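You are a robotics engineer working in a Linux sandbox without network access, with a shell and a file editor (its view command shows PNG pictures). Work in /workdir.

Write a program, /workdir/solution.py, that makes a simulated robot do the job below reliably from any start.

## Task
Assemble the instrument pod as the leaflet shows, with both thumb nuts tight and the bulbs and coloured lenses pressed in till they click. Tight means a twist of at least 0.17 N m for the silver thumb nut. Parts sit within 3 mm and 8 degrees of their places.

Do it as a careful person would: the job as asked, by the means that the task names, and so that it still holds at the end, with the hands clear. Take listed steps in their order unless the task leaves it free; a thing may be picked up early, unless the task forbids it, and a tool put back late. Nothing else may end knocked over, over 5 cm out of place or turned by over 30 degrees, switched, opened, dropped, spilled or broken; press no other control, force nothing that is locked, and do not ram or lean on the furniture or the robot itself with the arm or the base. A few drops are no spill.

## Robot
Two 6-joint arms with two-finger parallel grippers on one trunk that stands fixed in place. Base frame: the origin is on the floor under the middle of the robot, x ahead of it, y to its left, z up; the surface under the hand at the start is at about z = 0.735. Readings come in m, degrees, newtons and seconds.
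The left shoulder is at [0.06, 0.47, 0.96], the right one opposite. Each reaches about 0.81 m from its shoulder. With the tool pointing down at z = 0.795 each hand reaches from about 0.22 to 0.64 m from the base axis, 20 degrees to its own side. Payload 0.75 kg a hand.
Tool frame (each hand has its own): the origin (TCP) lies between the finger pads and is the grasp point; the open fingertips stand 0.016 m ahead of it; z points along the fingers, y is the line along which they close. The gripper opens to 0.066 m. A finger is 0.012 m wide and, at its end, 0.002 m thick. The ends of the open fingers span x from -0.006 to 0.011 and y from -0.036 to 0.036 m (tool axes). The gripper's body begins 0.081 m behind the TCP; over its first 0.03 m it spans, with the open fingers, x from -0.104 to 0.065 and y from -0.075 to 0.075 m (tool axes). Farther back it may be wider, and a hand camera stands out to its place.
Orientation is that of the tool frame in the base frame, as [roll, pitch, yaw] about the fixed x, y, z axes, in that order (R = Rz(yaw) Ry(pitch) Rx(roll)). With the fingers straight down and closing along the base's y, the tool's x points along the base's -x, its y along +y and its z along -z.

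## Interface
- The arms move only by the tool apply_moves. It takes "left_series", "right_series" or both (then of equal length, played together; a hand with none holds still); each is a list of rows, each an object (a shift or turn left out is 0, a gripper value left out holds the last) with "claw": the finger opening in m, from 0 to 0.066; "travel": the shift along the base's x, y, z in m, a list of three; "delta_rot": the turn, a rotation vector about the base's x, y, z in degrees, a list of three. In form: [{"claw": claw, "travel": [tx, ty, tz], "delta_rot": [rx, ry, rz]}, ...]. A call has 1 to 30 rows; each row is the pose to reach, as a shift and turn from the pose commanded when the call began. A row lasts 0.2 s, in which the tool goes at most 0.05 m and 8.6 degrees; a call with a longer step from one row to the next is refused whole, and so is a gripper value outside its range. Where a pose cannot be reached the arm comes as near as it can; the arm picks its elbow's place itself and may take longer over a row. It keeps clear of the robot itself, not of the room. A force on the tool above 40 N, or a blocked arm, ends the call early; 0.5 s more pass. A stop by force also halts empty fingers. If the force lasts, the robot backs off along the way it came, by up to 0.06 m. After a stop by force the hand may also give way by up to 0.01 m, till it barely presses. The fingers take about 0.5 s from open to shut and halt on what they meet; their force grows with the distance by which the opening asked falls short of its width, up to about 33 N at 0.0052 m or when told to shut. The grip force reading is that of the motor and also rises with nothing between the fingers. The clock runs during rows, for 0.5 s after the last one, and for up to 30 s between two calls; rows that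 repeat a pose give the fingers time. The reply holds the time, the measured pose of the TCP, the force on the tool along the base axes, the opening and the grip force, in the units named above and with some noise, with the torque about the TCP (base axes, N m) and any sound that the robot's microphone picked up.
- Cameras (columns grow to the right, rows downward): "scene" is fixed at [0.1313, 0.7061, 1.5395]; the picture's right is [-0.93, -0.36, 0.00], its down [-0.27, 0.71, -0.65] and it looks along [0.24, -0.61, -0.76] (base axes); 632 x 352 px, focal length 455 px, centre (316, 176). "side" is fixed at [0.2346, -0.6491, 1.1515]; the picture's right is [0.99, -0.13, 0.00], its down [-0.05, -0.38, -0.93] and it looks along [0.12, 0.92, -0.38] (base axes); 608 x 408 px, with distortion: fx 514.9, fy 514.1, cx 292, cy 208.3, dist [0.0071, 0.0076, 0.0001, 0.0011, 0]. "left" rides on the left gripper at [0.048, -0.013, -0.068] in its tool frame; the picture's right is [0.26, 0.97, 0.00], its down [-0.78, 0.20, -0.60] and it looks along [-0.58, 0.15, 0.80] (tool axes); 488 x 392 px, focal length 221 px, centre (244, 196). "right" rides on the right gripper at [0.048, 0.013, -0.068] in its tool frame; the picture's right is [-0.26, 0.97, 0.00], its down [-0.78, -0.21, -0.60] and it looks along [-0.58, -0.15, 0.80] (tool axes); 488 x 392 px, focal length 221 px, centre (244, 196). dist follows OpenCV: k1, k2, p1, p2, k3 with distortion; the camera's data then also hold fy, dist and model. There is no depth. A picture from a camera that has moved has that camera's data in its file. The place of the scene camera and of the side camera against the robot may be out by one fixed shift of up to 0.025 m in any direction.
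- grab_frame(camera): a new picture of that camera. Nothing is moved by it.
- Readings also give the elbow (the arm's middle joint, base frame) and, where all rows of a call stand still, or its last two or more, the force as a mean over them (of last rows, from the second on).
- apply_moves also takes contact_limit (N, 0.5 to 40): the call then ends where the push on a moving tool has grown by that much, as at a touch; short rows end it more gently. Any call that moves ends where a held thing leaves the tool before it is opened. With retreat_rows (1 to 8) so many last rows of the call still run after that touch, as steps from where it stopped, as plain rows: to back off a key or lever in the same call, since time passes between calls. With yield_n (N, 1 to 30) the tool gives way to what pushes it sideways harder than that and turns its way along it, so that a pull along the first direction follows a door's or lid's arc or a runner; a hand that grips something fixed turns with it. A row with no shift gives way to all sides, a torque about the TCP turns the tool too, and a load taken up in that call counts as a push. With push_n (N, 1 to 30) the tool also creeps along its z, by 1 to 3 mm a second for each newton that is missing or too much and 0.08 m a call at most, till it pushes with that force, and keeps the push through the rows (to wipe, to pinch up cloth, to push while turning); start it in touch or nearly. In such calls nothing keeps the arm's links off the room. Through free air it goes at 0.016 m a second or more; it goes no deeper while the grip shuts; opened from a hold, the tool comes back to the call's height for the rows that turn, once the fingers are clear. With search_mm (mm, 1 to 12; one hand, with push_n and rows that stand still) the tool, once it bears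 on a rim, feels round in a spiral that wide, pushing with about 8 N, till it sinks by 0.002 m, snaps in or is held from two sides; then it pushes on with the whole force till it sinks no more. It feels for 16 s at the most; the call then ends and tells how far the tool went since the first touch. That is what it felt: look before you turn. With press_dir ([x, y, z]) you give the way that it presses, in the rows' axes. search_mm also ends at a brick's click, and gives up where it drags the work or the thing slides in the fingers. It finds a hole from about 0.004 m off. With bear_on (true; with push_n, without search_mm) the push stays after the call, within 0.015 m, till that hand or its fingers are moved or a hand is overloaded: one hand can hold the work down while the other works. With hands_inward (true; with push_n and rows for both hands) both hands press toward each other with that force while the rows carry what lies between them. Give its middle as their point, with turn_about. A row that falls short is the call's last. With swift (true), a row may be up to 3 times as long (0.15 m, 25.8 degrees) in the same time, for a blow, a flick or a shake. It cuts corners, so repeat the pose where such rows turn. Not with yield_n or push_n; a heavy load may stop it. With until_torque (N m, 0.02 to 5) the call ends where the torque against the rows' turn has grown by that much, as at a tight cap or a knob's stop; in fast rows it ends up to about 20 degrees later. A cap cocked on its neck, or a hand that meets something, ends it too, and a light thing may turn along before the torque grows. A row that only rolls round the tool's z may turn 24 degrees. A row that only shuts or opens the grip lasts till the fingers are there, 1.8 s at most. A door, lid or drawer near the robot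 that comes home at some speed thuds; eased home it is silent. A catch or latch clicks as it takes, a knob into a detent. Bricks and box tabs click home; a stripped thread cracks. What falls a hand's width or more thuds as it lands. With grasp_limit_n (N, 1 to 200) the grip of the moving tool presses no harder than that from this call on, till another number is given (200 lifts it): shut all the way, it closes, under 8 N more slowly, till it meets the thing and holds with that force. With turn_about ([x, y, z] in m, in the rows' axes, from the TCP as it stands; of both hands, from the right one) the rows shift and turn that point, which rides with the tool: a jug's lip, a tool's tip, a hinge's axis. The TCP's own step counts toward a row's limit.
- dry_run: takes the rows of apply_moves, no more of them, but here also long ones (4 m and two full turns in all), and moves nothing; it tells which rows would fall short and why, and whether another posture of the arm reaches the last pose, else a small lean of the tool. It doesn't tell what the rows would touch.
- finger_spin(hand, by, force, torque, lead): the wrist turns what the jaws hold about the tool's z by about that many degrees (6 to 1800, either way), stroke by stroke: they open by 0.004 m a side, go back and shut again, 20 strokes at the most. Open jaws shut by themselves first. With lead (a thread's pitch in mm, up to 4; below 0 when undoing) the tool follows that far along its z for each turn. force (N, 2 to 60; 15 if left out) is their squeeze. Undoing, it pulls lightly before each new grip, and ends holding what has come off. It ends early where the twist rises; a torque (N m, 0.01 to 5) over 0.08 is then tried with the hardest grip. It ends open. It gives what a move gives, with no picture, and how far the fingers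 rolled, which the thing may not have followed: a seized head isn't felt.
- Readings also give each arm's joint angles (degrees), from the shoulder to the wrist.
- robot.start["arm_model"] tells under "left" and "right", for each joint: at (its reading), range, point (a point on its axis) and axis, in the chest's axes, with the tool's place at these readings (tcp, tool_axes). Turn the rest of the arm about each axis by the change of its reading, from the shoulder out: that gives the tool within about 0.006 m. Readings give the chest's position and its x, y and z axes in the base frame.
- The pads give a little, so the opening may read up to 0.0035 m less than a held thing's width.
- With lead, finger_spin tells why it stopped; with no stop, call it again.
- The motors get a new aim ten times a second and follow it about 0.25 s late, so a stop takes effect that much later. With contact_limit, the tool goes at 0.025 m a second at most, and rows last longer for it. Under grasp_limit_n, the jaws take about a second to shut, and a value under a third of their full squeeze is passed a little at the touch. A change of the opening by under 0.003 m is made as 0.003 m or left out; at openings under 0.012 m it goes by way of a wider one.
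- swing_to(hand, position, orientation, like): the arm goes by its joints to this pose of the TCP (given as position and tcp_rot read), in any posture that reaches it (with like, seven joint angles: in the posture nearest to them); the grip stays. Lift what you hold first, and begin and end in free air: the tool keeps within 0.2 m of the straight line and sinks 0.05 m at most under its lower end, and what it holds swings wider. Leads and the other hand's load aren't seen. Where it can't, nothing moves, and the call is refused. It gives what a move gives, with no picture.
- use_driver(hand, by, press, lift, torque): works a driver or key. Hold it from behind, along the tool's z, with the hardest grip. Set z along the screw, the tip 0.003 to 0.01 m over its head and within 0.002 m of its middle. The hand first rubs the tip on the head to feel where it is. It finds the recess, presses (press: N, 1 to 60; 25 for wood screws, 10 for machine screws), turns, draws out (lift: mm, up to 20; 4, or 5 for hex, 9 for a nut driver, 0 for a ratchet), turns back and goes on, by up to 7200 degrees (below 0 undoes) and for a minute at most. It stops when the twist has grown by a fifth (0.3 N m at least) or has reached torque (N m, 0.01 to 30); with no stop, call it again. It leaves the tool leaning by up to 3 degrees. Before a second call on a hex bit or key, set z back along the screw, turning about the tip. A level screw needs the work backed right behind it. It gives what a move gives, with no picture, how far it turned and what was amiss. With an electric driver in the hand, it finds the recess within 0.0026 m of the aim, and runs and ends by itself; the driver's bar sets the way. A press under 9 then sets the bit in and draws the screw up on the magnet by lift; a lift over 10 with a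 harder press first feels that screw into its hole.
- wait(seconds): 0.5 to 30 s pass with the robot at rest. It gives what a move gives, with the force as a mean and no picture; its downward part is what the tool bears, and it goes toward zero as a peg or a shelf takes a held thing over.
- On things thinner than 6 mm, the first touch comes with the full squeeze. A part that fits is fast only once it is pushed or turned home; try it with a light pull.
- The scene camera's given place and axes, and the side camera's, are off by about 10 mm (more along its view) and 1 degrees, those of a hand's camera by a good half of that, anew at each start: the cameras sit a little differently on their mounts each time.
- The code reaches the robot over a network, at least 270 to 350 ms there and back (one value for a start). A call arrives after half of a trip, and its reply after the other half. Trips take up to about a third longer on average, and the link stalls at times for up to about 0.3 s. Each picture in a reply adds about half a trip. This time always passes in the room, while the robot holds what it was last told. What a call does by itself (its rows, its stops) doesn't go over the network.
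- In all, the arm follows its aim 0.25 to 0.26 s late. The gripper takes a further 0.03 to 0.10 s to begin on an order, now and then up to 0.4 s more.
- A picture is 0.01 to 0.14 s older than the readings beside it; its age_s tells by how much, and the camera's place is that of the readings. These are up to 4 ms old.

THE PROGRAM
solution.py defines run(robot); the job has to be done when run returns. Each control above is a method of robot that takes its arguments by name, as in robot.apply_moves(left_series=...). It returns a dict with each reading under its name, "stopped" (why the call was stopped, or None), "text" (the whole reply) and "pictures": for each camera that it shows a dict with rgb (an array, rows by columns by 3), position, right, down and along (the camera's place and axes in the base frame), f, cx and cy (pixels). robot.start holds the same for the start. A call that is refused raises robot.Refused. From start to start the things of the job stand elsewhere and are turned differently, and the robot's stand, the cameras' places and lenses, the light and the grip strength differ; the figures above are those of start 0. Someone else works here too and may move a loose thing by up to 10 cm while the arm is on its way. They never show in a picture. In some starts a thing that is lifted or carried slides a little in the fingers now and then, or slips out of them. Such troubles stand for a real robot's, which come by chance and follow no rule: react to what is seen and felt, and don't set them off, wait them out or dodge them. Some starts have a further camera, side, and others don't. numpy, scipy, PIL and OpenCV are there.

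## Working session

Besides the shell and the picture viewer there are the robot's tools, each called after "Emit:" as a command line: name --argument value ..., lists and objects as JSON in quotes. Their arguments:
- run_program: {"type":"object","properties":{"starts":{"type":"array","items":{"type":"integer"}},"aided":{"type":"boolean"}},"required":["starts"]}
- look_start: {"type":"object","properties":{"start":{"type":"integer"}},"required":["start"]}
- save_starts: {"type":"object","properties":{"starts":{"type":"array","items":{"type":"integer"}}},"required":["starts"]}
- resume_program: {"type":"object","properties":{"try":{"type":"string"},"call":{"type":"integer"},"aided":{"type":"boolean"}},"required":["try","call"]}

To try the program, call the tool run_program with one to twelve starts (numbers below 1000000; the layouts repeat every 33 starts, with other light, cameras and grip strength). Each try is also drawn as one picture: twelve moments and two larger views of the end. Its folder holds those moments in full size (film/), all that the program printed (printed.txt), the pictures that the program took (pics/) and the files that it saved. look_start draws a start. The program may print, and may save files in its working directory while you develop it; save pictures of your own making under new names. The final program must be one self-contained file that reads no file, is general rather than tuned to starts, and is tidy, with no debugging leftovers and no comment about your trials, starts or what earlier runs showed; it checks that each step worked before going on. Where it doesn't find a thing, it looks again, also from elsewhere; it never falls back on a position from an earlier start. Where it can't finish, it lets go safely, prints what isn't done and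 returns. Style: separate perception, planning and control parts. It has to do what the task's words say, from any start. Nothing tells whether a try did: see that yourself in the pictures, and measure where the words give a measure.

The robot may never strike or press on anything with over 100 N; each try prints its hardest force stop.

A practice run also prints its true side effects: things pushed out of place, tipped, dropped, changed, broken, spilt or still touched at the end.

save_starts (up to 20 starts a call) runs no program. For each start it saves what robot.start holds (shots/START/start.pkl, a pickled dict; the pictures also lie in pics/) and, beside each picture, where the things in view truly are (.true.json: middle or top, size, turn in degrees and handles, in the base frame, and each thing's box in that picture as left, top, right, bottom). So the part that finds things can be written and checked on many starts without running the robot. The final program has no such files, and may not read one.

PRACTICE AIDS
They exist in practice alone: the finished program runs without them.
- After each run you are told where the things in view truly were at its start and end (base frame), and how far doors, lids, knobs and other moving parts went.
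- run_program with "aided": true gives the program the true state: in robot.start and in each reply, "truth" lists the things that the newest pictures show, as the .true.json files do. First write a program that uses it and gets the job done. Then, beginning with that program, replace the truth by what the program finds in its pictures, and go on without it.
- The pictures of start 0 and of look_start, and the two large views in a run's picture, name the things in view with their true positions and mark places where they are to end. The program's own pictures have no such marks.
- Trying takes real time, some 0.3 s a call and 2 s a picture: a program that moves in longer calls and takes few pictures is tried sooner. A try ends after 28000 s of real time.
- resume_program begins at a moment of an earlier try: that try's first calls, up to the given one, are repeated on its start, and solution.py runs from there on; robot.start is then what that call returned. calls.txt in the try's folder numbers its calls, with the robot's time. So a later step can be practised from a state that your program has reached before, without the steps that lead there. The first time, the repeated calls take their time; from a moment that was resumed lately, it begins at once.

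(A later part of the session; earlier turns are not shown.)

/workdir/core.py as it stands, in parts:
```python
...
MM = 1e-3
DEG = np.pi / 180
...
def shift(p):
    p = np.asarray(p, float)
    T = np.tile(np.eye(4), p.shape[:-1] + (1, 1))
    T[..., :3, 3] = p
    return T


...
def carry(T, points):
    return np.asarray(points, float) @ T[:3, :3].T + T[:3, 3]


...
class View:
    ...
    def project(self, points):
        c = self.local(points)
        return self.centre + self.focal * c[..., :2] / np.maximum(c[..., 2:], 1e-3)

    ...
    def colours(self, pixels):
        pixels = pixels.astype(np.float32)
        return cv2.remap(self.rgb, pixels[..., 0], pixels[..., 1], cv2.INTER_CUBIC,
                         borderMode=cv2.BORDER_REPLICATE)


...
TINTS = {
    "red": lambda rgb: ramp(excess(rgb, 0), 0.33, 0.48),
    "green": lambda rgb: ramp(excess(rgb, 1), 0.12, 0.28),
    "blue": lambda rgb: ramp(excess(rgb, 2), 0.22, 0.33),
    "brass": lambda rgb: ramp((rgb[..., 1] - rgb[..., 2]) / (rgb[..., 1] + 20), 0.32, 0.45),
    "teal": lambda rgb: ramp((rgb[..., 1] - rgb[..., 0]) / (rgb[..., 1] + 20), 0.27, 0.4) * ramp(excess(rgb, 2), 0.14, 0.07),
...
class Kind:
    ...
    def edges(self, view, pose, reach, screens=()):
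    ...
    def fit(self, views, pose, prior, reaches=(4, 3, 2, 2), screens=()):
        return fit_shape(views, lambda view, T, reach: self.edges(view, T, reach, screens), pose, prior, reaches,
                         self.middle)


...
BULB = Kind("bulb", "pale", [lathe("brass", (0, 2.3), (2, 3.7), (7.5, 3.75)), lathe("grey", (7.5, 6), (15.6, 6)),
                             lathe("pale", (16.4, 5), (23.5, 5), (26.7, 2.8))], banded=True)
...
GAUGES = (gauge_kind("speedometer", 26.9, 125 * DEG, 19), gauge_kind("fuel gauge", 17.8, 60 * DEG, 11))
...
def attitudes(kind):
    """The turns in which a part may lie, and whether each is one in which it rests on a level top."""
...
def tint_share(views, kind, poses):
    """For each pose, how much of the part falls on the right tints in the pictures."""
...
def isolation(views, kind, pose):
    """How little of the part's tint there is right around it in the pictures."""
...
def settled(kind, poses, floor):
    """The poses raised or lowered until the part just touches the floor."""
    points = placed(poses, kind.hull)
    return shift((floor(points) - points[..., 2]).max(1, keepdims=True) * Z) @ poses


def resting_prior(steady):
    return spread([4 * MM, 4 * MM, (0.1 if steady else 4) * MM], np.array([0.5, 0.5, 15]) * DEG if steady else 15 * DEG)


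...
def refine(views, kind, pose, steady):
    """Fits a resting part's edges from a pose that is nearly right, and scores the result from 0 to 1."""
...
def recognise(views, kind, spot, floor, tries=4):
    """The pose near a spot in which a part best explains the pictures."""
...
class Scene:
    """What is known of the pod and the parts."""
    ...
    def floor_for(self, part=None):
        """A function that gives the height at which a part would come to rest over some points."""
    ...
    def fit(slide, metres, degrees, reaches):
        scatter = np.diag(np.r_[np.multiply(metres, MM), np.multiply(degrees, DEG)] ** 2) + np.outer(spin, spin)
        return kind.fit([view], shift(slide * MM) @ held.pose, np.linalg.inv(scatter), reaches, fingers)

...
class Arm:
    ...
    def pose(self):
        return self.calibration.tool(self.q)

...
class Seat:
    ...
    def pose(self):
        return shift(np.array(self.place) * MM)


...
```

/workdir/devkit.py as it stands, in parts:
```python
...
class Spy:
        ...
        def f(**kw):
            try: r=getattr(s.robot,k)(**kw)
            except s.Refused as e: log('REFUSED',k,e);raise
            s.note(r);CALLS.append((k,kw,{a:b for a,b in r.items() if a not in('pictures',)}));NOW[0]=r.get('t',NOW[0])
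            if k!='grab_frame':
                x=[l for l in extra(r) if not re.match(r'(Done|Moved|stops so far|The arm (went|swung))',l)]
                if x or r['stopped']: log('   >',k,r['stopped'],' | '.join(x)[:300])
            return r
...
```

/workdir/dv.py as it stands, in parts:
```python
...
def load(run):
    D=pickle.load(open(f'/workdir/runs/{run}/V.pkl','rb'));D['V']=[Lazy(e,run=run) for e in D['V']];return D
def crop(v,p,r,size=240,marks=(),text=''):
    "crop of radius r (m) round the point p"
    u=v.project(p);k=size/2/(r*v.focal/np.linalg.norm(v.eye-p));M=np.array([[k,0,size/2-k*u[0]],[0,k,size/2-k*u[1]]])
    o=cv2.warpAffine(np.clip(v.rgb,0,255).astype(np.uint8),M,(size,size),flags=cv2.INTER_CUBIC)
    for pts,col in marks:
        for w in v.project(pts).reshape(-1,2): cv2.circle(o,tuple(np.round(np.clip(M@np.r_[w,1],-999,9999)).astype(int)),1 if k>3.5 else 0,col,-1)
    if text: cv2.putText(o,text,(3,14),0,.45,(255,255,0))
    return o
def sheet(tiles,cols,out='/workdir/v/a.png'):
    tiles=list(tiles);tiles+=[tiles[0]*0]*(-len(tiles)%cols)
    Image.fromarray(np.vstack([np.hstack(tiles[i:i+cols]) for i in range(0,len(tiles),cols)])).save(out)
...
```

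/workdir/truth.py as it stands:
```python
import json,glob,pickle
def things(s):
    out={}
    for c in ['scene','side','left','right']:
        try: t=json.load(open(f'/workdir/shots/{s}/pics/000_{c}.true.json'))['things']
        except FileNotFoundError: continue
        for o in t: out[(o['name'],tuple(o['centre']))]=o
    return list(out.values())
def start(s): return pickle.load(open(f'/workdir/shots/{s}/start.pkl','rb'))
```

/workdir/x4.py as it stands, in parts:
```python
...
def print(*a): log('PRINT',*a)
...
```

View /workdir/v/a.png

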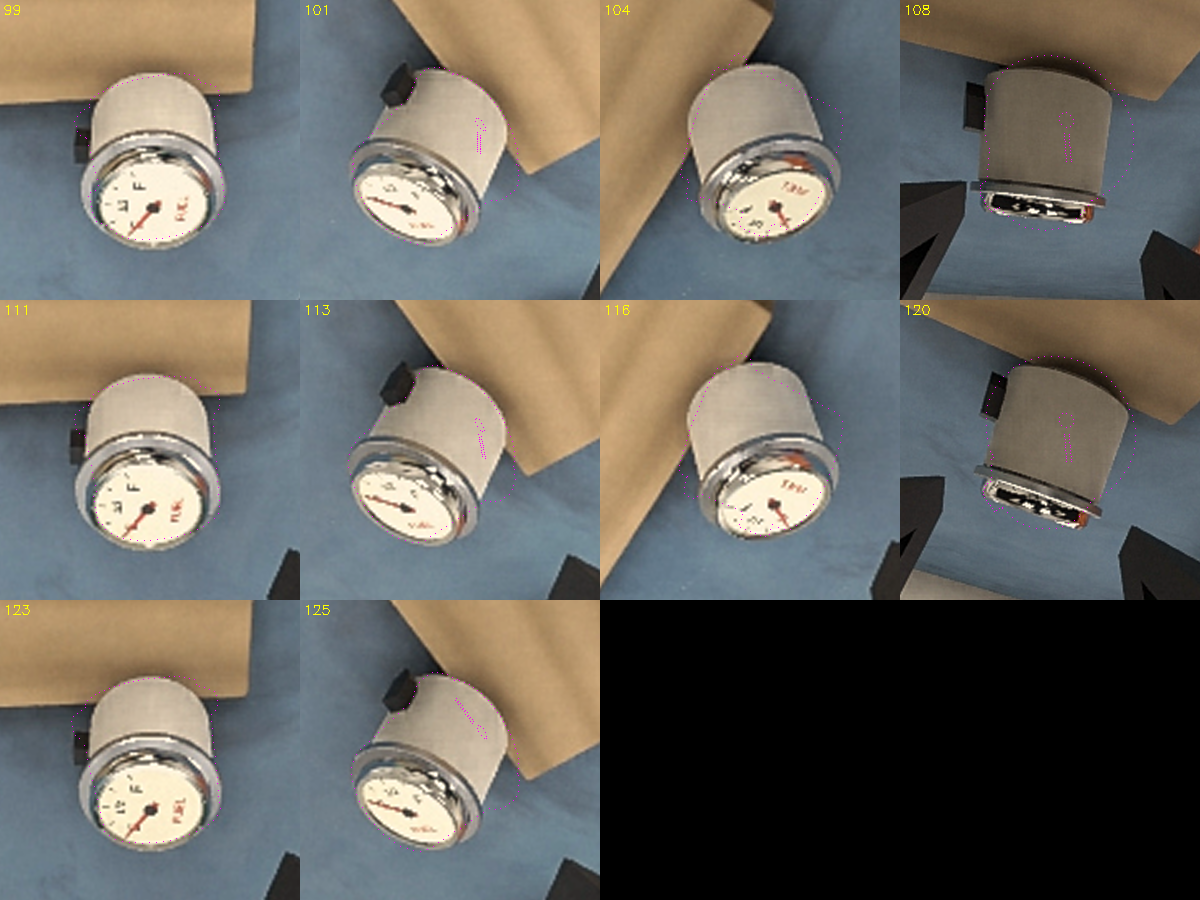

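```bash
cd /workdir && cat m8.py; cat > a.py <<'E'
from dv import *
D=load('020_start24');sc=Scene();K=GAUGES[1]
for calls in((99,101,104),(111,113,116),(99,101)):
    views=[e['v'] for e in D['V'] if e['call'] in calls]
    spot=np.array([.178,.273,.012])
    turns,steady=attitudes(K);poses = shift(spot) @ turns @ shift(-K.middle)
    for step in (max(4 * MM, K.radius / 4), 1.5 * MM):
        moves = shift([(x, y, 0) for x in np.arange(-2, 3) * step for y in np.arange(-2, 3) * step])
        tried = settled(K, (moves[None] @ poses[:, None]).reshape(-1, 4, 4), sc.floor_for())
        shares = tint_share(views, K, tried).reshape(len(poses), -1)
        poses, share = tried.reshape(len(poses), -1, 4, 4)[np.arange(len(poses)), shares.argmax(1)], shares.max(1)
    t=np.round(np.arccos(turns[:,2,2])/DEG)
    for tt in np.unique(t):
        k=np.flatnonzero(t==tt);k=k[share[k].argmax()];s=refine(views,K,poses[k],steady[k]);f=K.fit(views,s.pose,resting_prior(False))
        print(tt,'%.2f'%share[k],poses[k][:3,2],'score %.2f share %.2f tint %.2f iso %.2f'%(s.score,f.share,tint_share(views,K,s.pose[None])[0],isolation(views,K,s.pose)),carry(s.pose,K.middle)/MM,'%.0f'%(np.arccos(s.pose[2,2])/DEG))
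E
python3 a.py; for s in 28 1 9; do echo == $s; grep -E "stock|FAILED|LOSE|PICK|inspect|GAVE|>" runs/020_start$s/log.txt | cut -c1-230 | head -32; done
```

```text
from dv import *
import time,sys
R=pickle.load(open('RUNS.pkl','rb'));T=[]
def kind_of(n): return BULB if 'bulb' in n else NUT if 'nut' in n else FASCIA if 'fascia' in n else GAUGES[0] if 'speed' in n else GAUGES[1] if 'fuel' in n else LENSES[n.split()[0]] if 'lens' in n else None
POD=slab('black',*((z,rounded_box(*POD_OUTLINE,8)) for z in(0,POD_RIM)))
for D in [R[int(k)] for k in sys.argv[1:]]:
    t0=time.time();V=[e['v'] for e in D['V'] if e['tag']=='survey'];TH=[(kind_of(n),p,t) for n,p,y,t in D['things']]
    f=find_fascia(V);print(D['V'][0]['run'],'fascia %.2f'%f.score,f.pose[:3,3]/MM,yaw_of(f.pose)/DEG,[(p/MM,t['yaw']) for K,p,t in TH if K is FASCIA],'%.1fs'%(time.time()-t0))
    V=[masked(v,[POD]+Part(FASCIA,f.pose).solids) for v in V]
    for K,n in((GAUGES[0],1),(GAUGES[1],1),(BULB,3),(NUT,2),*[(k,1) for k in LENSES.values()]):
        t0=time.time();S=[]
        for p in spots(V,K,8 if K in(BULB,NUT) else 3):
            W=best_views(V,p,3)
            if W: S.append((recognise(W,K,p,floor_height,2),W))
        S.sort(key=lambda s:-s[0].score);o=[]
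        for s,W in S[:n+2]:
            c=carry(s.pose,K.middle);d,t=min(((np.linalg.norm(c-p),t['tilt']) for k,p,t in TH if k is K),default=(1,0));o.append('%.2f:%.0fmm t%.0f/%d'%(s.score,d/MM,np.arccos(s.pose[2,2])/DEG,t))
        for s,W in S[:n]: T.append(crop(W[0],carry(s.pose,K.middle),K.radius+.014,140,[(K.edges(W[0],s.pose,2).points,(255,0,255))]))
        print('  ',K.name,'|'.join(o),'%.1fs'%(time.time()-t0))
        V=[masked(v,[x for s,_ in S[:n] if s.score>.5 for x in Part(K,s.pose).solids]) for v in V]
sheet(T,10)
0.0 0.90 [0. 0. 1.] score 0.53 share 0.39 tint 0.90 iso 1.00 [181.65 271.01   7.5 ] 1
9.0 0.92 [-0.08  0.14  0.99] score 0.57 share 0.43 tint 0.90 iso 1.00 [179.19 271.44  11.65] 10
17.0 0.92 [0.29 0.   0.96] score 0.71 share 0.66 tint 0.93 iso 1.00 [180.74 271.66  13.37] 21
90.0 0.91 [-0.5   0.87  0.  ] score 0.52 share 0.33 tint 0.90 iso 1.00 [179.94 271.28  12.49] 90
0.0 0.91 [0. 0. 1.] score 0.53 share 0.37 tint 0.90 iso 1.00 [181.88 270.77   7.48] 1
9.0 0.91 [0.16 0.   0.99] score 0.65 share 0.60 tint 0.93 iso 1.00 [181.13 270.74  13.3 ] 21
17.0 0.92 [0.29 0.   0.96] score 0.66 share 0.60 tint 0.93 iso 1.00 [181.14 270.73  13.32] 21
90.0 0.92 [-0.5   0.87  0.  ] score 0.55 share 0.29 tint 0.91 iso 1.00 [180.14 271.27  12.47] 90
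0.0 0.93 [0. 0. 1.] score 0.59 share 0.39 tint 0.92 iso 1.00 [181.58 273.22   7.39] 1
9.0 0.94 [-0.14 -0.08  0.99] score 0.58 share 0.39 tint 0.92 iso 1.00 [181.3  272.61   7.79] 9
17.0 0.94 [0.29 0.   0.96] score 0.70 share 0.57 tint 0.95 iso 1.00 [180.96 271.86  11.85] 24
90.0 0.93 [-0.5   0.87  0.  ] score 0.51 share 0.37 tint 0.92 iso 0.90 [180.89 272.93  12.52] 90
== 28
[54 68s] stock fasci[117 -1 14] t1 speed[62 171 15] t1 fuel [163 231 18] t1 bulb[-86 113 6] t90 bulb[-105 292 6] t90 bulb[-111 3 6] t90 thumb[29 -185 6] t0 thumb[171 -288 3] t60 green[-78 82 6] t90 blue [-65 -259 9] t180 red l[67 
[55 103s]    > apply_moves None right hand out of reach, approached as far as the arm can: row 21 (row 21: the arm would meet the robot's body; short by 0.008 m and 4.0 degrees)
[55 103s]   FAILED in inspect the right arm was stopped on its way
[55 103s]   FAILED in fit the right arm was stopped on its way
[59 112s]   inspect bulb right [-111 2 6] 0.81/t90 0.81/t90 0.78/t89u 0.76/t89u 0.75/t90u views 2
[60 119s] PICK bulb right relay 30/30 MAKESHIFT 1.3 w12 skew20 roll0 cost 5.2 open 24/24
[83 156s]   inspect bulb right [62 -257 6] 0.70/t90 0.69/t90 0.69/t90u 0.68/t90 0.68/t80u views 3
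[84 158s] PICK bulb right final 53/-38 roll0 cost 1.8 open 24/20
[116 208s]    > apply_moves None heard: snap
[134 237s]   inspect bulb left [-87 113 6] 0.59/t90 0.59/t90 0.57/t90 0.57/t90 0.53/t86u views 3
[135 241s] PICK bulb left relay -23/-23 roll-0 cost 3.3 open 24/24
[155 273s]   inspect bulb left [21 259 6] 0.83/t90 0.81/t90 0.81/t88u 0.79/t88u 0.71/t93u views 2
[156 275s] PICK bulb left final 52/-38 roll-0 cost 1.8 open 24/20
[182 320s]    > apply_moves None heard: snap
[198 346s] LOSE bulb [-105 292 6]
[206 360s] stock fasci[117 -1 14] t1 speed[62 171 15] t1 fuel [163 231 18] t1 thumb[29 -185 6] t0 thumb[171 -288 3] t60 green[-78 82 6] t90 blue [-65 -259 9] t180 red l[67 -173 6] t90 bulb[-104 292 6] t90
[206 360s]   FAILED in inspect the bulb was not where it had been
[206 360s]   FAILED in fit the bulb was not where it had been
[213 376s] LOSE bulb [-104 292 6]
[221 389s] stock fasci[117 -1 14] t1 speed[62 171 15] t1 fuel [163 231 18] t1 thumb[29 -185 6] t0 thumb[171 -288 3] t60 green[-78 82 6] t90 blue [-65 -259 9] t180 red l[67 -173 6] t90 bulb[-104 292 6] t90
[221 389s]   FAILED in inspect the bulb was not where it had been
[221 389s]   FAILED in fit the bulb was not where it had been
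[228 406s] LOSE bulb [-104 292 6]
[236 419s] stock fasci[117 -1 14] t1 speed[62 171 15] t1 fuel [163 231 18] t1 thumb[29 -185 6] t0 thumb[171 -288 3] t60 green[-78 82 6] t90 blue [-65 -259 9] t180 red l[67 -173 6] t90 bulb[-104 292 6] t90
[236 419s]   FAILED in inspect the bulb was not where it had been
[236 419s]   FAILED in fit the bulb was not where it had been
[236 419s] GAVE UP 2 the bulb was not where it had been
[240 427s]   inspect speedometer left [62 171 16] 0.81/t1u 0.81/t0 0.81/t1u 0.43/t89 0.40/t91 views 2
[241 430s] PICK speedometer left final 1/0 roll0 cost 0.0 open 66/66
[272 477s]   inspect fuel gauge left [164 230 15] 0.87/t0u 0.87/t0u 0.87/t0u 0.84/t1 0.79/t1 views 2
[273 480s] PICK fuel gauge left final -15/-15 roll0 cost 0.3 open 52/52
== 1
[54 68s] stock fasci[118 -1 13] t0 speed[-54 345 7] t0 fuel [133 230 17] t0 bulb[-74 80 6] t90 bulb[-140 90 -3] t93 bulb[-156 198 -4] t90 thumb[179 -170 -4] t0 thumb[158 -241 6] t0 green[-88 -152 8] t112 blue [-8 -310 -4] t90 red 
[63 111s]   inspect bulb right [-72 80 6] 0.67/t90 0.67/t90 0.63/t88u 0.62/t84u 0.59/t90u views 3
[64 117s] PICK bulb right relay -0/0 roll0 cost 3.1 open 24/24
[84 150s]   inspect bulb right [61 -259 6] 0.73/t90 0.71/t90 0.69/t92u 0.67/t91u 0.65/t81u views 2
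[85 152s] PICK bulb right final 45/-45 roll-0 cost 1.4 open 24/24
[112 193s]    > apply_moves None heard: snap
[133 227s]   inspect bulb left [-141 90 -4] 0.57/t90 0.51/t92u 0.51/t94u 0.50/t87u 0.42/t90 views 3
[134 231s] PICK bulb left relay 15/15 roll0 cost 3.0 open 24/24
[157 269s]   inspect bulb left [23 259 6] 0.83/t90 0.81/t90 0.78/t91u 0.78/t91u 0.77/t91u views 2
[158 271s] PICK bulb left final 45/-45 roll0 cost 1.4 open 24/24
[188 318s]    > apply_moves None heard: snap
[208 349s] LOSE bulb [-156 198 -4]
[215 360s] stock fasci[118 -1 13] t0 speed[-54 345 7] t0 fuel [133 230 17] t0 thumb[179 -170 -4] t0 thumb[158 -241 6] t0 green[-88 -152 8] t112 blue [-8 -310 -4] t90 red l[116 -186 6] t90
[215 360s] stock fasci[118 -1 13] t0 speed[-54 345 7] t0 fuel [133 230 17] t0 thumb[179 -170 -4] t0 thumb[158 -241 6] t0 green[-88 -152 8] t112 blue [-8 -310 -4] t90 red l[116 -186 6] t90
[236 388s] stock fasci[118 -1 13] t0 speed[-54 345 7] t0 fuel [133 230 17] t0 thumb[179 -170 -4] t0 thumb[158 -241 6] t0 green[-88 -152 8] t112 blue [-8 -310 -4] t90 red l[116 -186 6] t90
[236 388s] stock fasci[118 -1 13] t0 speed[-54 345 7] t0 fuel [133 230 17] t0 thumb[179 -170 -4] t0 thumb[158 -241 6] t0 green[-88 -152 8] t112 blue [-8 -310 -4] t90 red l[116 -186 6] t90
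[258 420s] stock fasci[118 -1 13] t0 speed[-54 345 7] t0 fuel [133 230 17] t0 thumb[179 -170 -4] t0 thumb[158 -241 6] t0 green[-88 -152 8] t112 blue [-8 -310 -4] t90 red l[116 -186 6] t90
[258 420s] stock fasci[118 -1 13] t0 speed[-54 345 7] t0 fuel [133 230 17] t0 thumb[179 -170 -4] t0 thumb[158 -241 6] t0 green[-88 -152 8] t112 blue [-8 -310 -4] t90 red l[116 -186 6] t90
[258 420s]   FAILED in inspect the bulb was not where it had been
[258 420s]   FAILED in fit the bulb was not where it had been
[281 453s] stock fasci[118 -1 13] t0 speed[-54 345 7] t0 fuel [133 230 17] t0 thumb[179 -170 -4] t0 thumb[158 -241 6] t0 green[-88 -152 8] t112 blue [-8 -310 -4] t90 red l[116 -186 6] t90 bulb[-155 197 -4] t90
[291 474s] LOSE bulb [-155 197 -4]
[298 484s] stock fasci[118 -1 13] t0 speed[-54 345 7] t0 fuel [133 230 17] t0 thumb[179 -170 -4] t0 thumb[158 -241 6] t0 green[-88 -152 8] t112 blue [-8 -310 -4] t90 red l[116 -186 6] t90
[298 484s] stock fasci[118 -1 13] t0 speed[-54 345 7] t0 fuel [133 230 17] t0 thumb[179 -170 -4] t0 thumb[158 -241 6] t0 green[-88 -152 8] t112 blue [-8 -310 -4] t90 red l[116 -186 6] t90
[319 512s] stock fasci[118 -1 13] t0 speed[-54 345 7] t0 fuel [133 230 17] t0 thumb[179 -170 -4] t0 thumb[158 -241 6] t0 green[-88 -152 8] t112 blue [-8 -310 -4] t90 red l[116 -186 6] t90
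[319 512s] stock fasci[118 -1 13] t0 speed[-54 345 7] t0 fuel [133 230 17] t0 thumb[179 -170 -4] t0 thumb[158 -241 6] t0 green[-88 -152 8] t112 blue [-8 -310 -4] t90 red l[116 -186 6] t90
[341 544s] stock fasci[118 -1 13] t0 speed[-54 345 7] t0 fuel [133 230 17] t0 thumb[179 -170 -4] t0 thumb[158 -241 6] t0 green[-88 -152 8] t112 blue [-8 -310 -4] t90 red l[116 -186 6] t90
[341 544s] stock fasci[118 -1 13] t0 speed[-54 345 7] t0 fuel [133 230 17] t0 thumb[179 -170 -4] t0 thumb[158 -241 6] t0 green[-88 -152 8] t112 blue [-8 -310 -4] t90 red l[116 -186 6] t90
[341 544s]   FAILED in inspect the bulb was not where it had been
[341 544s]   FAILED in fit the bulb was not where it had been
[364 577s] stock fasci[118 -1 13] t0 speed[-54 345 7] t0 fuel [133 230 17] t0 thumb[179 -170 -4] t0 thumb[158 -241 6] t0 green[-88 -152 8] t112 blue [-8 -310 -4] t90 red l[116 -186 6] t90
[364 577s] stock fasci[118 -1 13] t0 speed[-54 345 7] t0 fuel [133 230 17] t0 thumb[179 -170 -4] t0 thumb[158 -241 6] t0 green[-88 -152 8] t112 blue [-8 -310 -4] t90 red l[116 -186 6] t90
== 9
[54 69s] stock fasci[117 -0 14] t1 speed[18 269 18] t0 fuel [122 185 18] t0 bulb[-122 64 6] t90 bulb[-94 131 6] t90 bulb[-78 310 -4] t90 thumb[17 -180 6] t0 thumb[132 -214 6] t0 green[-119 -196 6] t90 blue [66 -272 9] t0 red l[80 
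[60 107s]   inspect bulb right [-121 63 6] 0.77/t90 0.76/t90 0.73/t88u 0.71/t88u 0.57/t110u views 2
[61 111s] PICK bulb right relay -0/0 roll-0 cost 2.6 open 24/24
[82 145s]   inspect bulb right [-99 -140 6] 0.80/t90 0.79/t90 0.78/t93u 0.76/t93u 0.75/t87u views 2
[83 147s] PICK bulb right final 45/-45 roll0 cost 1.2 open 24/24
[141 238s]    > apply_moves None heard: snap
[152 254s]   inspect bulb right [-94 131 6] 0.76/t90 0.75/t90 0.74/t90u 0.73/t93u 0.71/t88u views 2
[153 257s] PICK bulb right final 38/-52 roll-0 cost 2.0 open 24/24
[179 307s]    > apply_moves None heard: snap
[199 339s] LOSE bulb [-78 310 -4]
[206 350s] stock fasci[117 -0 14] t1 speed[18 269 18] t0 fuel [122 185 18] t0 thumb[17 -180 6] t0 thumb[132 -214 6] t0 green[-119 -196 6] t90 blue [66 -272 9] t0 red l[80 -174 6] t90 bulb[-78 309 -4] t90
[206 350s]   FAILED in inspect the bulb was not where it had been
[206 350s]   FAILED in fit the bulb was not where it had been
[217 371s]   inspect bulb left [-77 309 -4] 0.59/t90 0.59/t90 0.58/t90 0.58/t90 0.53/t89u views 3
[218 375s] PICK bulb left relay -15/-15 MAKESHIFT 0.6 w7 skew0 roll-0 cost 3.8 open 15/19
[238 410s]   inspect bulb right [-100 20 6] 0.76/t90 0.72/t90 0.70/t90u 0.66/t86u 0.65/t89u views 2
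[239 412s] PICK bulb right final 45/-45 roll0 cost 1.3 open 24/24
[271 470s]    > apply_moves None heard: snap
[285 492s]   inspect speedometer left [18 269 17] 0.79/t1 0.78/t1 0.73/t1u 0.73/t1u 0.48/t91 views 2
[286 494s] PICK speedometer left final -16/-15 roll0 cost 0.3 open 66/66
[321 552s]   inspect fuel gauge left [124 187 17] 0.72/t0 0.72/t0 0.68/t1u 0.56/t90 0.54/t90 views 2
[322 557s] PICK fuel gauge left relay 15/15 roll-0 cost 1.8 open 52/52
[341 590s]   inspect fuel gauge right [-100 59 17] 0.83/t0 0.83/t0 0.77/t1u 0.76/t1u 0.58/t90 views 2
[342 594s] PICK fuel gauge right final -0/0 roll-0 cost 0.0 open 52/52
```

```bash
cd /workdir && cat > a.py <<'E'
from dv import *
T=[]
for run,a,b,spot in(('020_start28',190,198,(-105,292,6)),('020_start1',200,208,(-156,198,-4)),('020_start9',191,199,(-78,310,-4)),('020_start28',126,134,(-87,113,6)),('020_start1',125,133,(-141,90,-4))):
    D=load(run);sc=Scene();K=BULB
    E=[e for e in D['V'] if a<=e['call']<=b and 'inspect' in e['by']];views=[e['v'] for e in E]
    s=recognise(views,K,np.array(spot)*MM,sc.floor_for(),5);f=K.fit(views,s.pose,resting_prior(True))
    print(run,[e['call'] for e in E],'score %.2f share %.2f tint %.2f iso %.2f'%(s.score,f.share,tint_share(views,K,s.pose[None])[0],isolation(views,K,s.pose)),carry(s.pose,K.middle)/MM,'%.0f'%(np.arccos(s.pose[2,2])/DEG))
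    for v in views:
        o=[]
        for tint,pr in K.probes:
            p=carry(s.pose,pr);c=v.colours(v.project(p));o.append('%s %.2f %s'%(tint,TINTS[tint](c).mean(),np.median(c,0).round()))
        print('    ',*o,'share %.2f'%K.fit([v],s.pose,resting_prior(True)).share)
    T+=[crop(v,carry(s.pose,K.middle),.025,240,[(K.edges(v,s.pose,2).points,(255,0,255))]) for v in (views+views)[:3]]
sheet([T[3*i+j] for j in range(3) for i in range(5)],5)
E
python3 a.py
```

```text
020_start28 [193, 195, 198] score 0.47 share 0.42 tint 0.52 iso 1.00 [-103.9   290.61    6.03] 90
     brass 0.54 [[134. 119.  67.]] grey 0.99 [[121. 117. 109.]] pale 0.58 [[153. 142. 123.]] share 0.74
     brass 0.00 [[58. 56. 56.]] grey 0.65 [[57. 55. 55.]] pale 0.00 [[57. 55. 54.]] share 0.09
     brass 0.58 [[86. 70. 39.]] grey 0.83 [[119. 113.  95.]] pale 0.52 [[135. 126. 118.]] share 0.75
020_start1 [203, 208] score 0.00 share 0.17 tint 0.12 iso 1.00 [-165.5   194.     -4.01] 90
     brass 0.00 [[51. 50. 49.]] grey 0.48 [[51. 49. 48.]] pale 0.00 [[50. 49. 47.]] share 0.06
     brass 0.00 [[15. 13. 12.]] grey 0.55 [[74. 65. 62.]] pale 0.79 [[165. 160. 155.]] share 0.43
020_start9 [194, 199] score 0.52 share 0.66 tint 0.57 iso 1.00 [-77.09 308.24  -2.24] 88
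     brass 0.02 [[170. 164. 147.]] grey 1.00 [[144. 139. 137.]] pale 0.73 [[196. 184. 161.]] share 0.76
     brass 0.45 [[124. 101.  62.]] grey 1.00 [[139. 134. 130.]] pale 0.78 [[205. 195. 172.]] share 0.75
020_start28 [127, 129, 134] score 0.57 share 0.48 tint 0.69 iso 1.00 [-86.51 112.61   6.04] 90
     brass 0.45 [[183. 163.  96.]] grey 1.00 [[159. 154. 150.]] pale 0.99 [[246. 227. 198.]] share 0.85
     brass 0.21 [[173. 168. 150.]] grey 0.93 [[70. 69. 66.]] pale 0.00 [[65. 63. 62.]] share 0.29
     brass 0.80 [[119.  87.  36.]] grey 0.92 [[154. 147. 138.]] pale 0.91 [[228. 211. 183.]] share 0.79
020_start1 [128, 133] score 0.45 share 0.37 tint 0.55 iso 1.00 [-141.06   90.21   -4.02] 90
     brass 0.00 [[61. 59. 58.]] grey 0.70 [[60. 57. 56.]] pale 0.00 [[56. 54. 53.]] share 0.11
     brass 0.64 [[114.  87.  48.]] grey 0.97 [[148. 145. 139.]] pale 0.98 [[220. 205. 183.]] share 0.73
```

View /workdir/v/a.png

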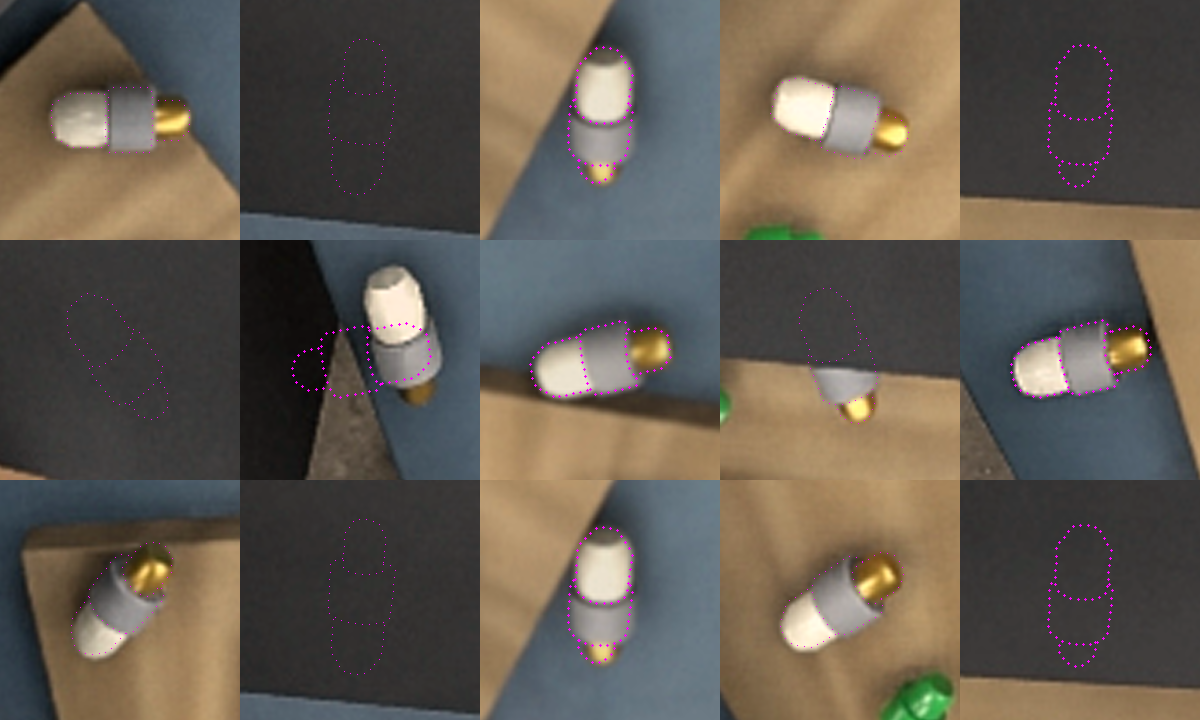

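```bash
cd /workdir && for s in 5 8 26 32; do echo == $s; awk '/CK 8/{f=1} f' runs/020_start$s/log.txt | grep -E "FAILED|LOSE|PICK|inspect|GAVE|>|pick share" | cut -c1-170 | head -40; done
```

```text
== 5
[359 713s]   inspect green lens left [-88 -145 4] 0.85/t87u 0.75/t90 0.62/t90 0.59/t0 0.58/t90 views 2
[360 717s] PICK green lens left relay -4/0 roll2 cost 2.3 open 25/25
[365 724s]   pick share 0.91 [0.2 0.2 -1.9 -3.0 0.8 3.4]
[379 748s]   inspect green lens left [-99 -22 5] 0.85/t89u 0.84/t82u 0.81/t90 0.80/t90 0.71/t116u views 2
[380 751s] PICK green lens left relay 2/0 roll2 cost 2.2 open 25/25
[386 760s]   pick share 1.00 [-0.2 -0.4 -1.4 6.5 1.5 -1.2]
[401 784s]   inspect green lens left [-99 -21 5] 0.90/t82u 0.90/t89u 0.89/t90 0.89/t90 0.73/t180 views 2
[402 788s] PICK green lens left relay -7/8 roll-7 cost 2.4 open 25/25
[405 792s]   pick share 0.96 [1.0 0.4 -2.4 7.2 -2.2 1.9]
[421 817s]   inspect green lens left [-103 -16 6] 0.95/t90 0.88/t85u 0.77/t180 0.68/t0 0.59/t120u views 2
[422 819s] PICK green lens left final 45/-45 roll-0 cost 0.6 open 25/25
[427 825s]   pick share 0.91 [-1.7 -1.1 -0.0 -0.1 0.2 2.0]
[457 871s]    > apply_moves None heard: snap
[470 888s]   inspect blue lens left [-163 -171 -7] 0.90/t89u 0.81/t83u 0.77/t90 0.77/t90 0.74/t180 views 2
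[471 895s] PICK blue lens left relay 5/0 MAKESHIFT 1.0 w13 skew0 roll5 cost 4.1 open 21/25
[475 902s]   pick share 0.86 [-0.6 -0.2 -0.0 -1.4 -25.4 2.8]
[491 928s]   inspect blue lens left [-100 -23 6] 0.87/t90 0.87/t90 0.86/t89u 0.86/t87u 0.70/t180 views 2
[492 930s] PICK blue lens left final 45/-45 roll0 cost 0.7 open 25/25
[497 936s]   pick share 0.96 [-1.5 -1.0 -0.0 -0.1 0.2 0.5]
[522 974s]    > apply_moves None heard: snap
[536 996s]   inspect red lens right [21 -190 4] 0.76/t105u 0.74/t113u 0.72/t67u 0.71/t90 0.70/t90 views 2
[537 1000s] PICK red lens right relay 22/38 MAKESHIFT 0.6 w8 skew0 roll-1 cost 3.6 open 20/20
[540 1004s]   pick share 0.84 [1.4 0.1 -0.2 19.0 -11.0 -6.1]
[544 1013s]   FAILED in fit the fingers did not shut on the red lens as they should
[548 1018s]   inspect red lens right [21 -190 5] 0.85/t91u 0.81/t90 0.73/t116u 0.69/t90 0.68/t62u views 2
[549 1021s] PICK red lens right relay 21/23 MAKESHIFT 1.0 w8 skew0 roll-3 cost 4.0 open 20/20
[552 1025s]   pick share 0.90 [0.1 0.2 0.1 4.3 -1.7 1.1]
[556 1033s]   FAILED in fit the fingers did not shut on the red lens as they should
[565 1046s]   inspect red lens right [21 -191 5] 0.74/t93u 0.73/t90 0.72/t88u 0.70/t67u 0.67/t115u views 3
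[566 1052s] PICK red lens right relay 21/23 MAKESHIFT 1.0 w8 skew0 roll7 cost 4.2 open 20/20
[571 1058s]   pick share 0.86 [0.2 2.3 -1.7 6.2 -9.3 -1.2]
[575 1066s]   FAILED in fit the fingers did not shut on the red lens as they should
[575 1066s] GAVE UP 10 the fingers did not shut on the red lens as they should
== 8
[369 744s]   inspect green lens right [-63 -207 6] 0.91/t90 0.91/t90 0.90/t93u 0.88/t94u 0.85/t85u views 2
[370 748s] PICK green lens right relay -0/0 roll0 cost 2.3 open 25/25
[373 752s]   pick share 0.90 [0.5 -0.2 -0.0 0.0 -0.0 0.2]
[389 780s]   inspect green lens right [-99 -259 6] 0.84/t90 0.83/t90 0.78/t85u 0.76/t85u 0.65/t180 views 2
[390 783s] PICK green lens right final 45/-45 roll-0 cost 0.8 open 25/25
[395 789s]   pick share 0.83 [0.8 -0.8 -0.0 -0.1 -0.1 0.4]
[423 837s]   FAILED in fit the pod was not found
[430 846s]   inspect green lens right [-100 -258 6] 0.83/t90 0.82/t90 0.80/t87u 0.74/t83u 0.72/t111u views 2
[431 848s] PICK green lens right final 38/-52 roll-0 cost 0.9 open 25/25
[436 855s]   pick share 0.96 [0.3 -0.6 -0.0 -0.1 -0.2 2.2]
[459 899s]   FAILED in fit the pod was not found
[466 908s]   inspect green lens right [-100 -256 6] 0.89/t90 0.88/t90 0.84/t90u 0.81/t88u 0.65/t90 views 2
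[467 911s] PICK green lens right final 38/-52 roll-1 cost 0.9 open 25/25
[472 917s]   pick share 0.93 [0.1 -0.5 -0.0 -0.1 -0.2 0.8]
[495 961s]   FAILED in fit the pod was not found
[495 961s] GAVE UP 8 the pod was not found
[507 984s]   inspect blue lens right [-154 -52 -1] 0.66/t129u 0.65/t180 0.62/t90 0.62/t90 0.59/t0 views 3
[508 988s] PICK blue lens right final -24/-52 roll11 cost 2.9 open 25/25
[513 995s]   pick share 0.45 [0.9 1.0 -8.9 -12.8 0.3 -6.5]
[519 1007s]   FAILED in fit the fingers did not shut on the blue lens as they should
[531 1024s] LOSE blue lens [-154 -52 -1]
[559 1062s]   FAILED in inspect the blue lens was not where it had been
[559 1062s]   FAILED in fit the blue lens was not where it had been
[569 1082s] LOSE blue lens [-153 -27 -4]
[597 1120s]   FAILED in inspect the blue lens was not where it had been
[597 1120s]   FAILED in fit the blue lens was not where it had been
[597 1120s] GAVE UP 9 the blue lens was not where it had been
[601 1127s]   inspect red lens right [7 -153 6] 0.92/t90 0.92/t90 0.89/t90u 0.80/t80u 0.64/t180 views 2
[602 1129s] PICK red lens right final 38/-52 roll-0 cost 0.9 open 25/25
[608 1138s]   pick share 0.84 [-2.4 -0.3 -0.0 -0.0 0.1 0.0]
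[630 1179s]   FAILED in fit the pod was not found
[636 1189s]   inspect red lens right [7 -154 6] 0.90/t90 0.90/t90 0.86/t88u 0.83/t83u 0.81/t94u views 2
[637 1191s] PICK red lens right final 37/-52 roll-0 cost 0.9 open 25/25
[643 1200s]   pick share 0.88 [-2.0 -0.3 -0.0 -0.0 0.1 0.0]
[665 1241s]   FAILED in fit the pod was not found
[671 1248s]   inspect red lens right [7 -154 6] 0.90/t90 0.89/t90 0.87/t91u 0.80/t84u 0.73/t98u views 2
[672 1251s] PICK red lens right final 37/-52 roll-0 cost 0.9 open 25/25
[678 1260s]   pick share 0.82 [-1.3 -0.1 -0.0 -0.0 0.1 0.4]
[701 1302s]   FAILED in fit the pod was not found
[701 1302s] GAVE UP 10 the pod was not found
== 26
[377 757s]   inspect green lens right [23 -241 5] 0.89/t90u 0.89/t91u 0.84/t90 0.73/t180 0.60/t112u views 2
[378 761s] PICK green lens right relay -0/0 roll0 cost 2.1 open 25/25
[381 765s]   pick share 0.94 [0.2 0.5 -0.4 -2.6 -4.6 1.6]
[396 790s]   inspect green lens right [-99 -260 6] 0.94/t90 0.93/t90 0.87/t84u 0.77/t57u 0.66/t90 views 2
[397 792s] PICK green lens right final 45/-45 roll0 cost 0.7 open 25/25
[402 799s]   pick share 0.83 [0.2 -0.3 0.0 -0.0 -0.0 0.6]
[431 852s]   FAILED in fit the pod was not found
[438 861s]   inspect green lens right [-100 -261 7] 0.73/t126u 0.66/t90 0.63/t180 0.60/t90 0.58/t80u views 2
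[439 865s] PICK green lens right relay -15/23 MAKESHIFT 0.6 w8 skew0 roll5 cost 3.0 open 20/20
[443 871s]   pick share 0.73 [0.6 0.8 -1.0 -9.4 0.4 -13.4]
[447 879s]   FAILED in fit the fingers did not shut on the green lens as they should
[456 893s] LOSE green lens [-100 -261 7]
[463 903s]   FAILED in inspect the green lens was not where it had been
[463 903s]   FAILED in fit the green lens was not where it had been
[463 903s] GAVE UP 8 the green lens was not where it had been
[468 911s]   inspect blue lens left [-119 -133 9] 0.83/t108u 0.81/t88u 0.68/t90 0.59/t90 0.58/t0 views 2
[469 915s] PICK blue lens left relay -25/-8 roll-2 cost 2.5 open 25/25
[474 922s]   pick share 0.86 [0.4 -0.0 0.4 18.9 -0.6 8.7]
[475 925s]   FAILED in fit the left arm cannot reach that far
[480 931s]   inspect blue lens left [-118 -134 9] 0.78/t90u 0.78/t83u 0.67/t90 0.60/t90 0.58/t180 views 2
[481 933s] PICK blue lens left final 37/-52 roll1 cost 0.8 open 25/25
[487 942s]   pick share 0.93 [0.0 4.3 1.6 1.9 -8.8 1.7]
[510 980s]   FAILED in fit the pod was not found
[519 992s] LOSE blue lens [-120 -133 10]
[527 1004s]   FAILED in inspect the blue lens was not where it had been
[527 1004s]   FAILED in fit the blue lens was not where it had been
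[527 1004s] GAVE UP 9 the blue lens was not where it had been
[531 1012s]   inspect red lens right [8 -176 6] 0.85/t90 0.85/t90 0.84/t84u 0.81/t89u 0.76/t103u views 2
[532 1016s] PICK red lens right relay 0/0 roll0 cost 2.1 open 25/25
[536 1022s]   pick share 0.24 [0.1 -2.0 -0.0 -0.0 0.0 -7.3]
[537 1024s]   FAILED in fit the red lens has moved
[546 1037s] LOSE red lens [8 -176 6]
[553 1047s]   FAILED in inspect the red lens was not where it had been
[553 1047s]   FAILED in fit the red lens was not where it had been
[557 1055s]   inspect red lens right [44 -265 6] 0.81/t90 0.81/t90 0.78/t86u 0.78/t84u 0.64/t116u views 2
[558 1058s] PICK red lens right relay 0/0 roll-0 cost 2.1 open 25/25
[561 1063s]   pick share 0.91 [-0.1 0.0 0.0 0.0 -0.0 -0.4]
[578 1092s]   inspect red lens right [-102 -222 6] 0.86/t90 0.86/t90 0.81/t88u 0.81/t86u 0.69/t180 views 2
[579 1094s] PICK red lens right final 45/-45 roll-0 cost 0.7 open 25/25
[584 1100s]   pick share 0.96 [-0.7 -0.6 0.0 0.1 0.1 1.1]
== 32
[385 745s]   inspect green lens right [-81 -174 6] 0.92/t90 0.92/t90 0.90/t89u 0.88/t92u 0.74/t180 views 2
[386 748s] PICK green lens right final 45/-45 roll-0 cost 1.0 open 25/25
[392 756s]   pick share 0.93 [-2.5 -0.6 0.0 0.0 -0.0 0.6]
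[417 810s]   FAILED in fit the pod was not found
[423 821s]   inspect green lens right [-71 -177 6] 0.86/t90 0.81/t83u 0.75/t180 0.61/t0 0.59/t104u views 2
[424 823s] PICK green lens right final 45/-45 roll-0 cost 1.2 open 25/25
[430 831s]   pick share 0.89 [-2.9 -0.4 0.0 -0.0 0.0 0.4]
[435 842s]    > apply_moves None heard: thud, thud
[457 888s]   FAILED in fit the pod was not found
[465 898s]   inspect green lens right [-73 -175 6] 0.93/t90 0.93/t90 0.89/t89u 0.86/t86u 0.70/t0 views 2
[466 900s] PICK green lens right final 45/-45 roll-0 cost 1.3 open 25/25
[472 909s]   pick share 0.89 [-2.4 -0.5 0.0 -0.0 0.0 0.8]
[497 962s]   FAILED in fit the pod was not found
[497 962s] GAVE UP 8 the pod was not found
[508 978s]   inspect blue lens right [-116 -243 6] 0.72/t90 0.72/t90 0.72/t90 0.71/t90 0.71/t80u views 3
[509 981s] PICK blue lens right final 38/-52 roll0 cost 2.0 open 25/25
[515 990s]   pick share 0.87 [-2.6 -2.2 0.0 -0.0 0.1 -1.7]
[543 1055s]   FAILED in fit the pod was not found
[553 1071s]   inspect blue lens right [-115 -244 6] 0.75/t90 0.74/t90 0.70/t90 0.69/t90u 0.68/t90 views 3
[554 1074s] PICK blue lens right relay -0/0 roll-0 cost 2.1 open 25/25
[557 1079s]   pick share 1.00 [-1.8 -0.4 0.0 -0.0 0.0 -0.2]
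[572 1104s]   inspect blue lens right [-101 -219 6] 0.75/t90 0.75/t90 0.69/t90u 0.68/t91u 0.68/t88u views 2
[573 1106s] PICK blue lens right final 45/-45 roll-0 cost 0.6 open 25/25
[578 1112s]   pick share 1.00 [-0.6 -1.3 0.0 0.0 0.0 2.5]
[604 1159s]   FAILED in fit the pod was not found
[616 1176s]   inspect blue lens right [-96 -215 6] 0.73/t90 0.71/t90 0.71/t93u 0.66/t70u 0.63/t90 views 3
[617 1178s] PICK blue lens right final 38/-52 roll-1 cost 0.8 open 25/25
[624 1188s]   pick share 1.00 [-2.5 -2.2 0.0 -0.1 -0.1 -1.0]
[647 1232s]   FAILED in fit the pod was not found
[647 1232s] GAVE UP 9 the pod was not found
[654 1242s]   inspect red lens right [4 -156 4] 0.87/t90u 0.82/t84u 0.76/t115u 0.66/t180 0.63/t90 views 2
[655 1246s] PICK red lens right relay 0/0 roll-0 cost 2.1 open 25/25
[660 1253s]   pick share 0.58 [0.7 0.2 0.9 -16.6 22.6 -4.2]
[676 1280s]   inspect red lens right [60 -259 6] 0.93/t90 0.93/t90 0.88/t88u 0.79/t68u 0.78/t180 views 2
[677 1282s] PICK red lens right final 45/-45 roll-0 cost 0.6 open 25/25
[682 1288s]   pick share 0.94 [-1.2 -1.9 -0.0 -0.2 0.0 0.7]
[705 1329s]   FAILED in fit the pod was not found
[712 1337s]   inspect red lens right [62 -260 6] 0.91/t90 0.89/t90 0.89/t91u 0.83/t64u 0.75/t180 views 2
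[713 1339s] PICK red lens right final 38/-52 roll0 cost 0.7 open 25/25
[716 1343s]   pick share 0.92 [-0.8 -1.4 -0.0 -0.2 0.0 -1.0]
```

```bash
cd /workdir && cat > a.py <<'E'
from dv import *
import truth,collections
c=collections.defaultdict(list)
for s in range(33):
    for t in truth.things(s):
        if any(k in t['name'] for k in('lens','bulb','nut','gauge','speed')): c[t['name'].split()[-1]].append(t['tilt'])
for k,v in c.items(): print(k,sorted(collections.Counter(v).items()))
T=[]
for run,calls in(('020_start5',(534,536,540,546,548,552)),('020_start5',(357,359,365,377,379,386)),('020_start26',(436,438,443,466,468,474)),('020_start8',(502,504,507,513,526,531))):
    D=load(run)
    for cl in calls:
        e=min(D['V'],key=lambda e:abs(e['call']-cl))
        p=e['marks'][0].mean(0) if e['marks'] and len(e['marks'][0]) else p
        tr=[t for t in e['truth'] if 'lens' in t['name']]
        T.append(crop(e['v'],p,.02,200,[(m,(255,0,255)) for m in e['marks'][:1]],str(e['call'])))
    print(run,[(n,(p/MM).round(),t['tilt']) for n,p,y,t in D['things'] if 'lens' in n])
sheet(T,6)
E
python3 a.py
```

```text
speedometer [(0, 24), (13, 2), (14, 1), (15, 1), (16, 1), (17, 4)]
gauge [(0, 30), (19, 1), (22, 1), (23, 1)]
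bulb [(90, 99)]
nut [(0, 59), (51, 1), (52, 1), (55, 1), (63, 1), (90, 3)]
lens [(90, 97), (173, 2)]
020_start5 [('green warning lens', array([23.,  3., 49.]), 0), ('blue warning lens', array([-2.,  6., 49.]), 0), ('red warning lens', array([  22., -191.,    6.]), 90)]
020_start5 [('green warning lens', array([23.,  3., 49.]), 0), ('blue warning lens', array([-2.,  6., 49.]), 0), ('red warning lens', array([  22., -191.,    6.]), 90)]
020_start26 [('green warning lens', array([ -69., -275.,    7.]), 90), ('blue warning lens', array([-156., -118.,   -3.]), 90), ('red warning lens', array([ -99., -222.,    7.]), 90)]
020_start8 [('green warning lens', array([ -97., -253.,    7.]), 90), ('blue warning lens', array([-152.,  -27.,   -4.]), 90), ('red warning lens', array([   8., -152.,    7.]), 90)]
```

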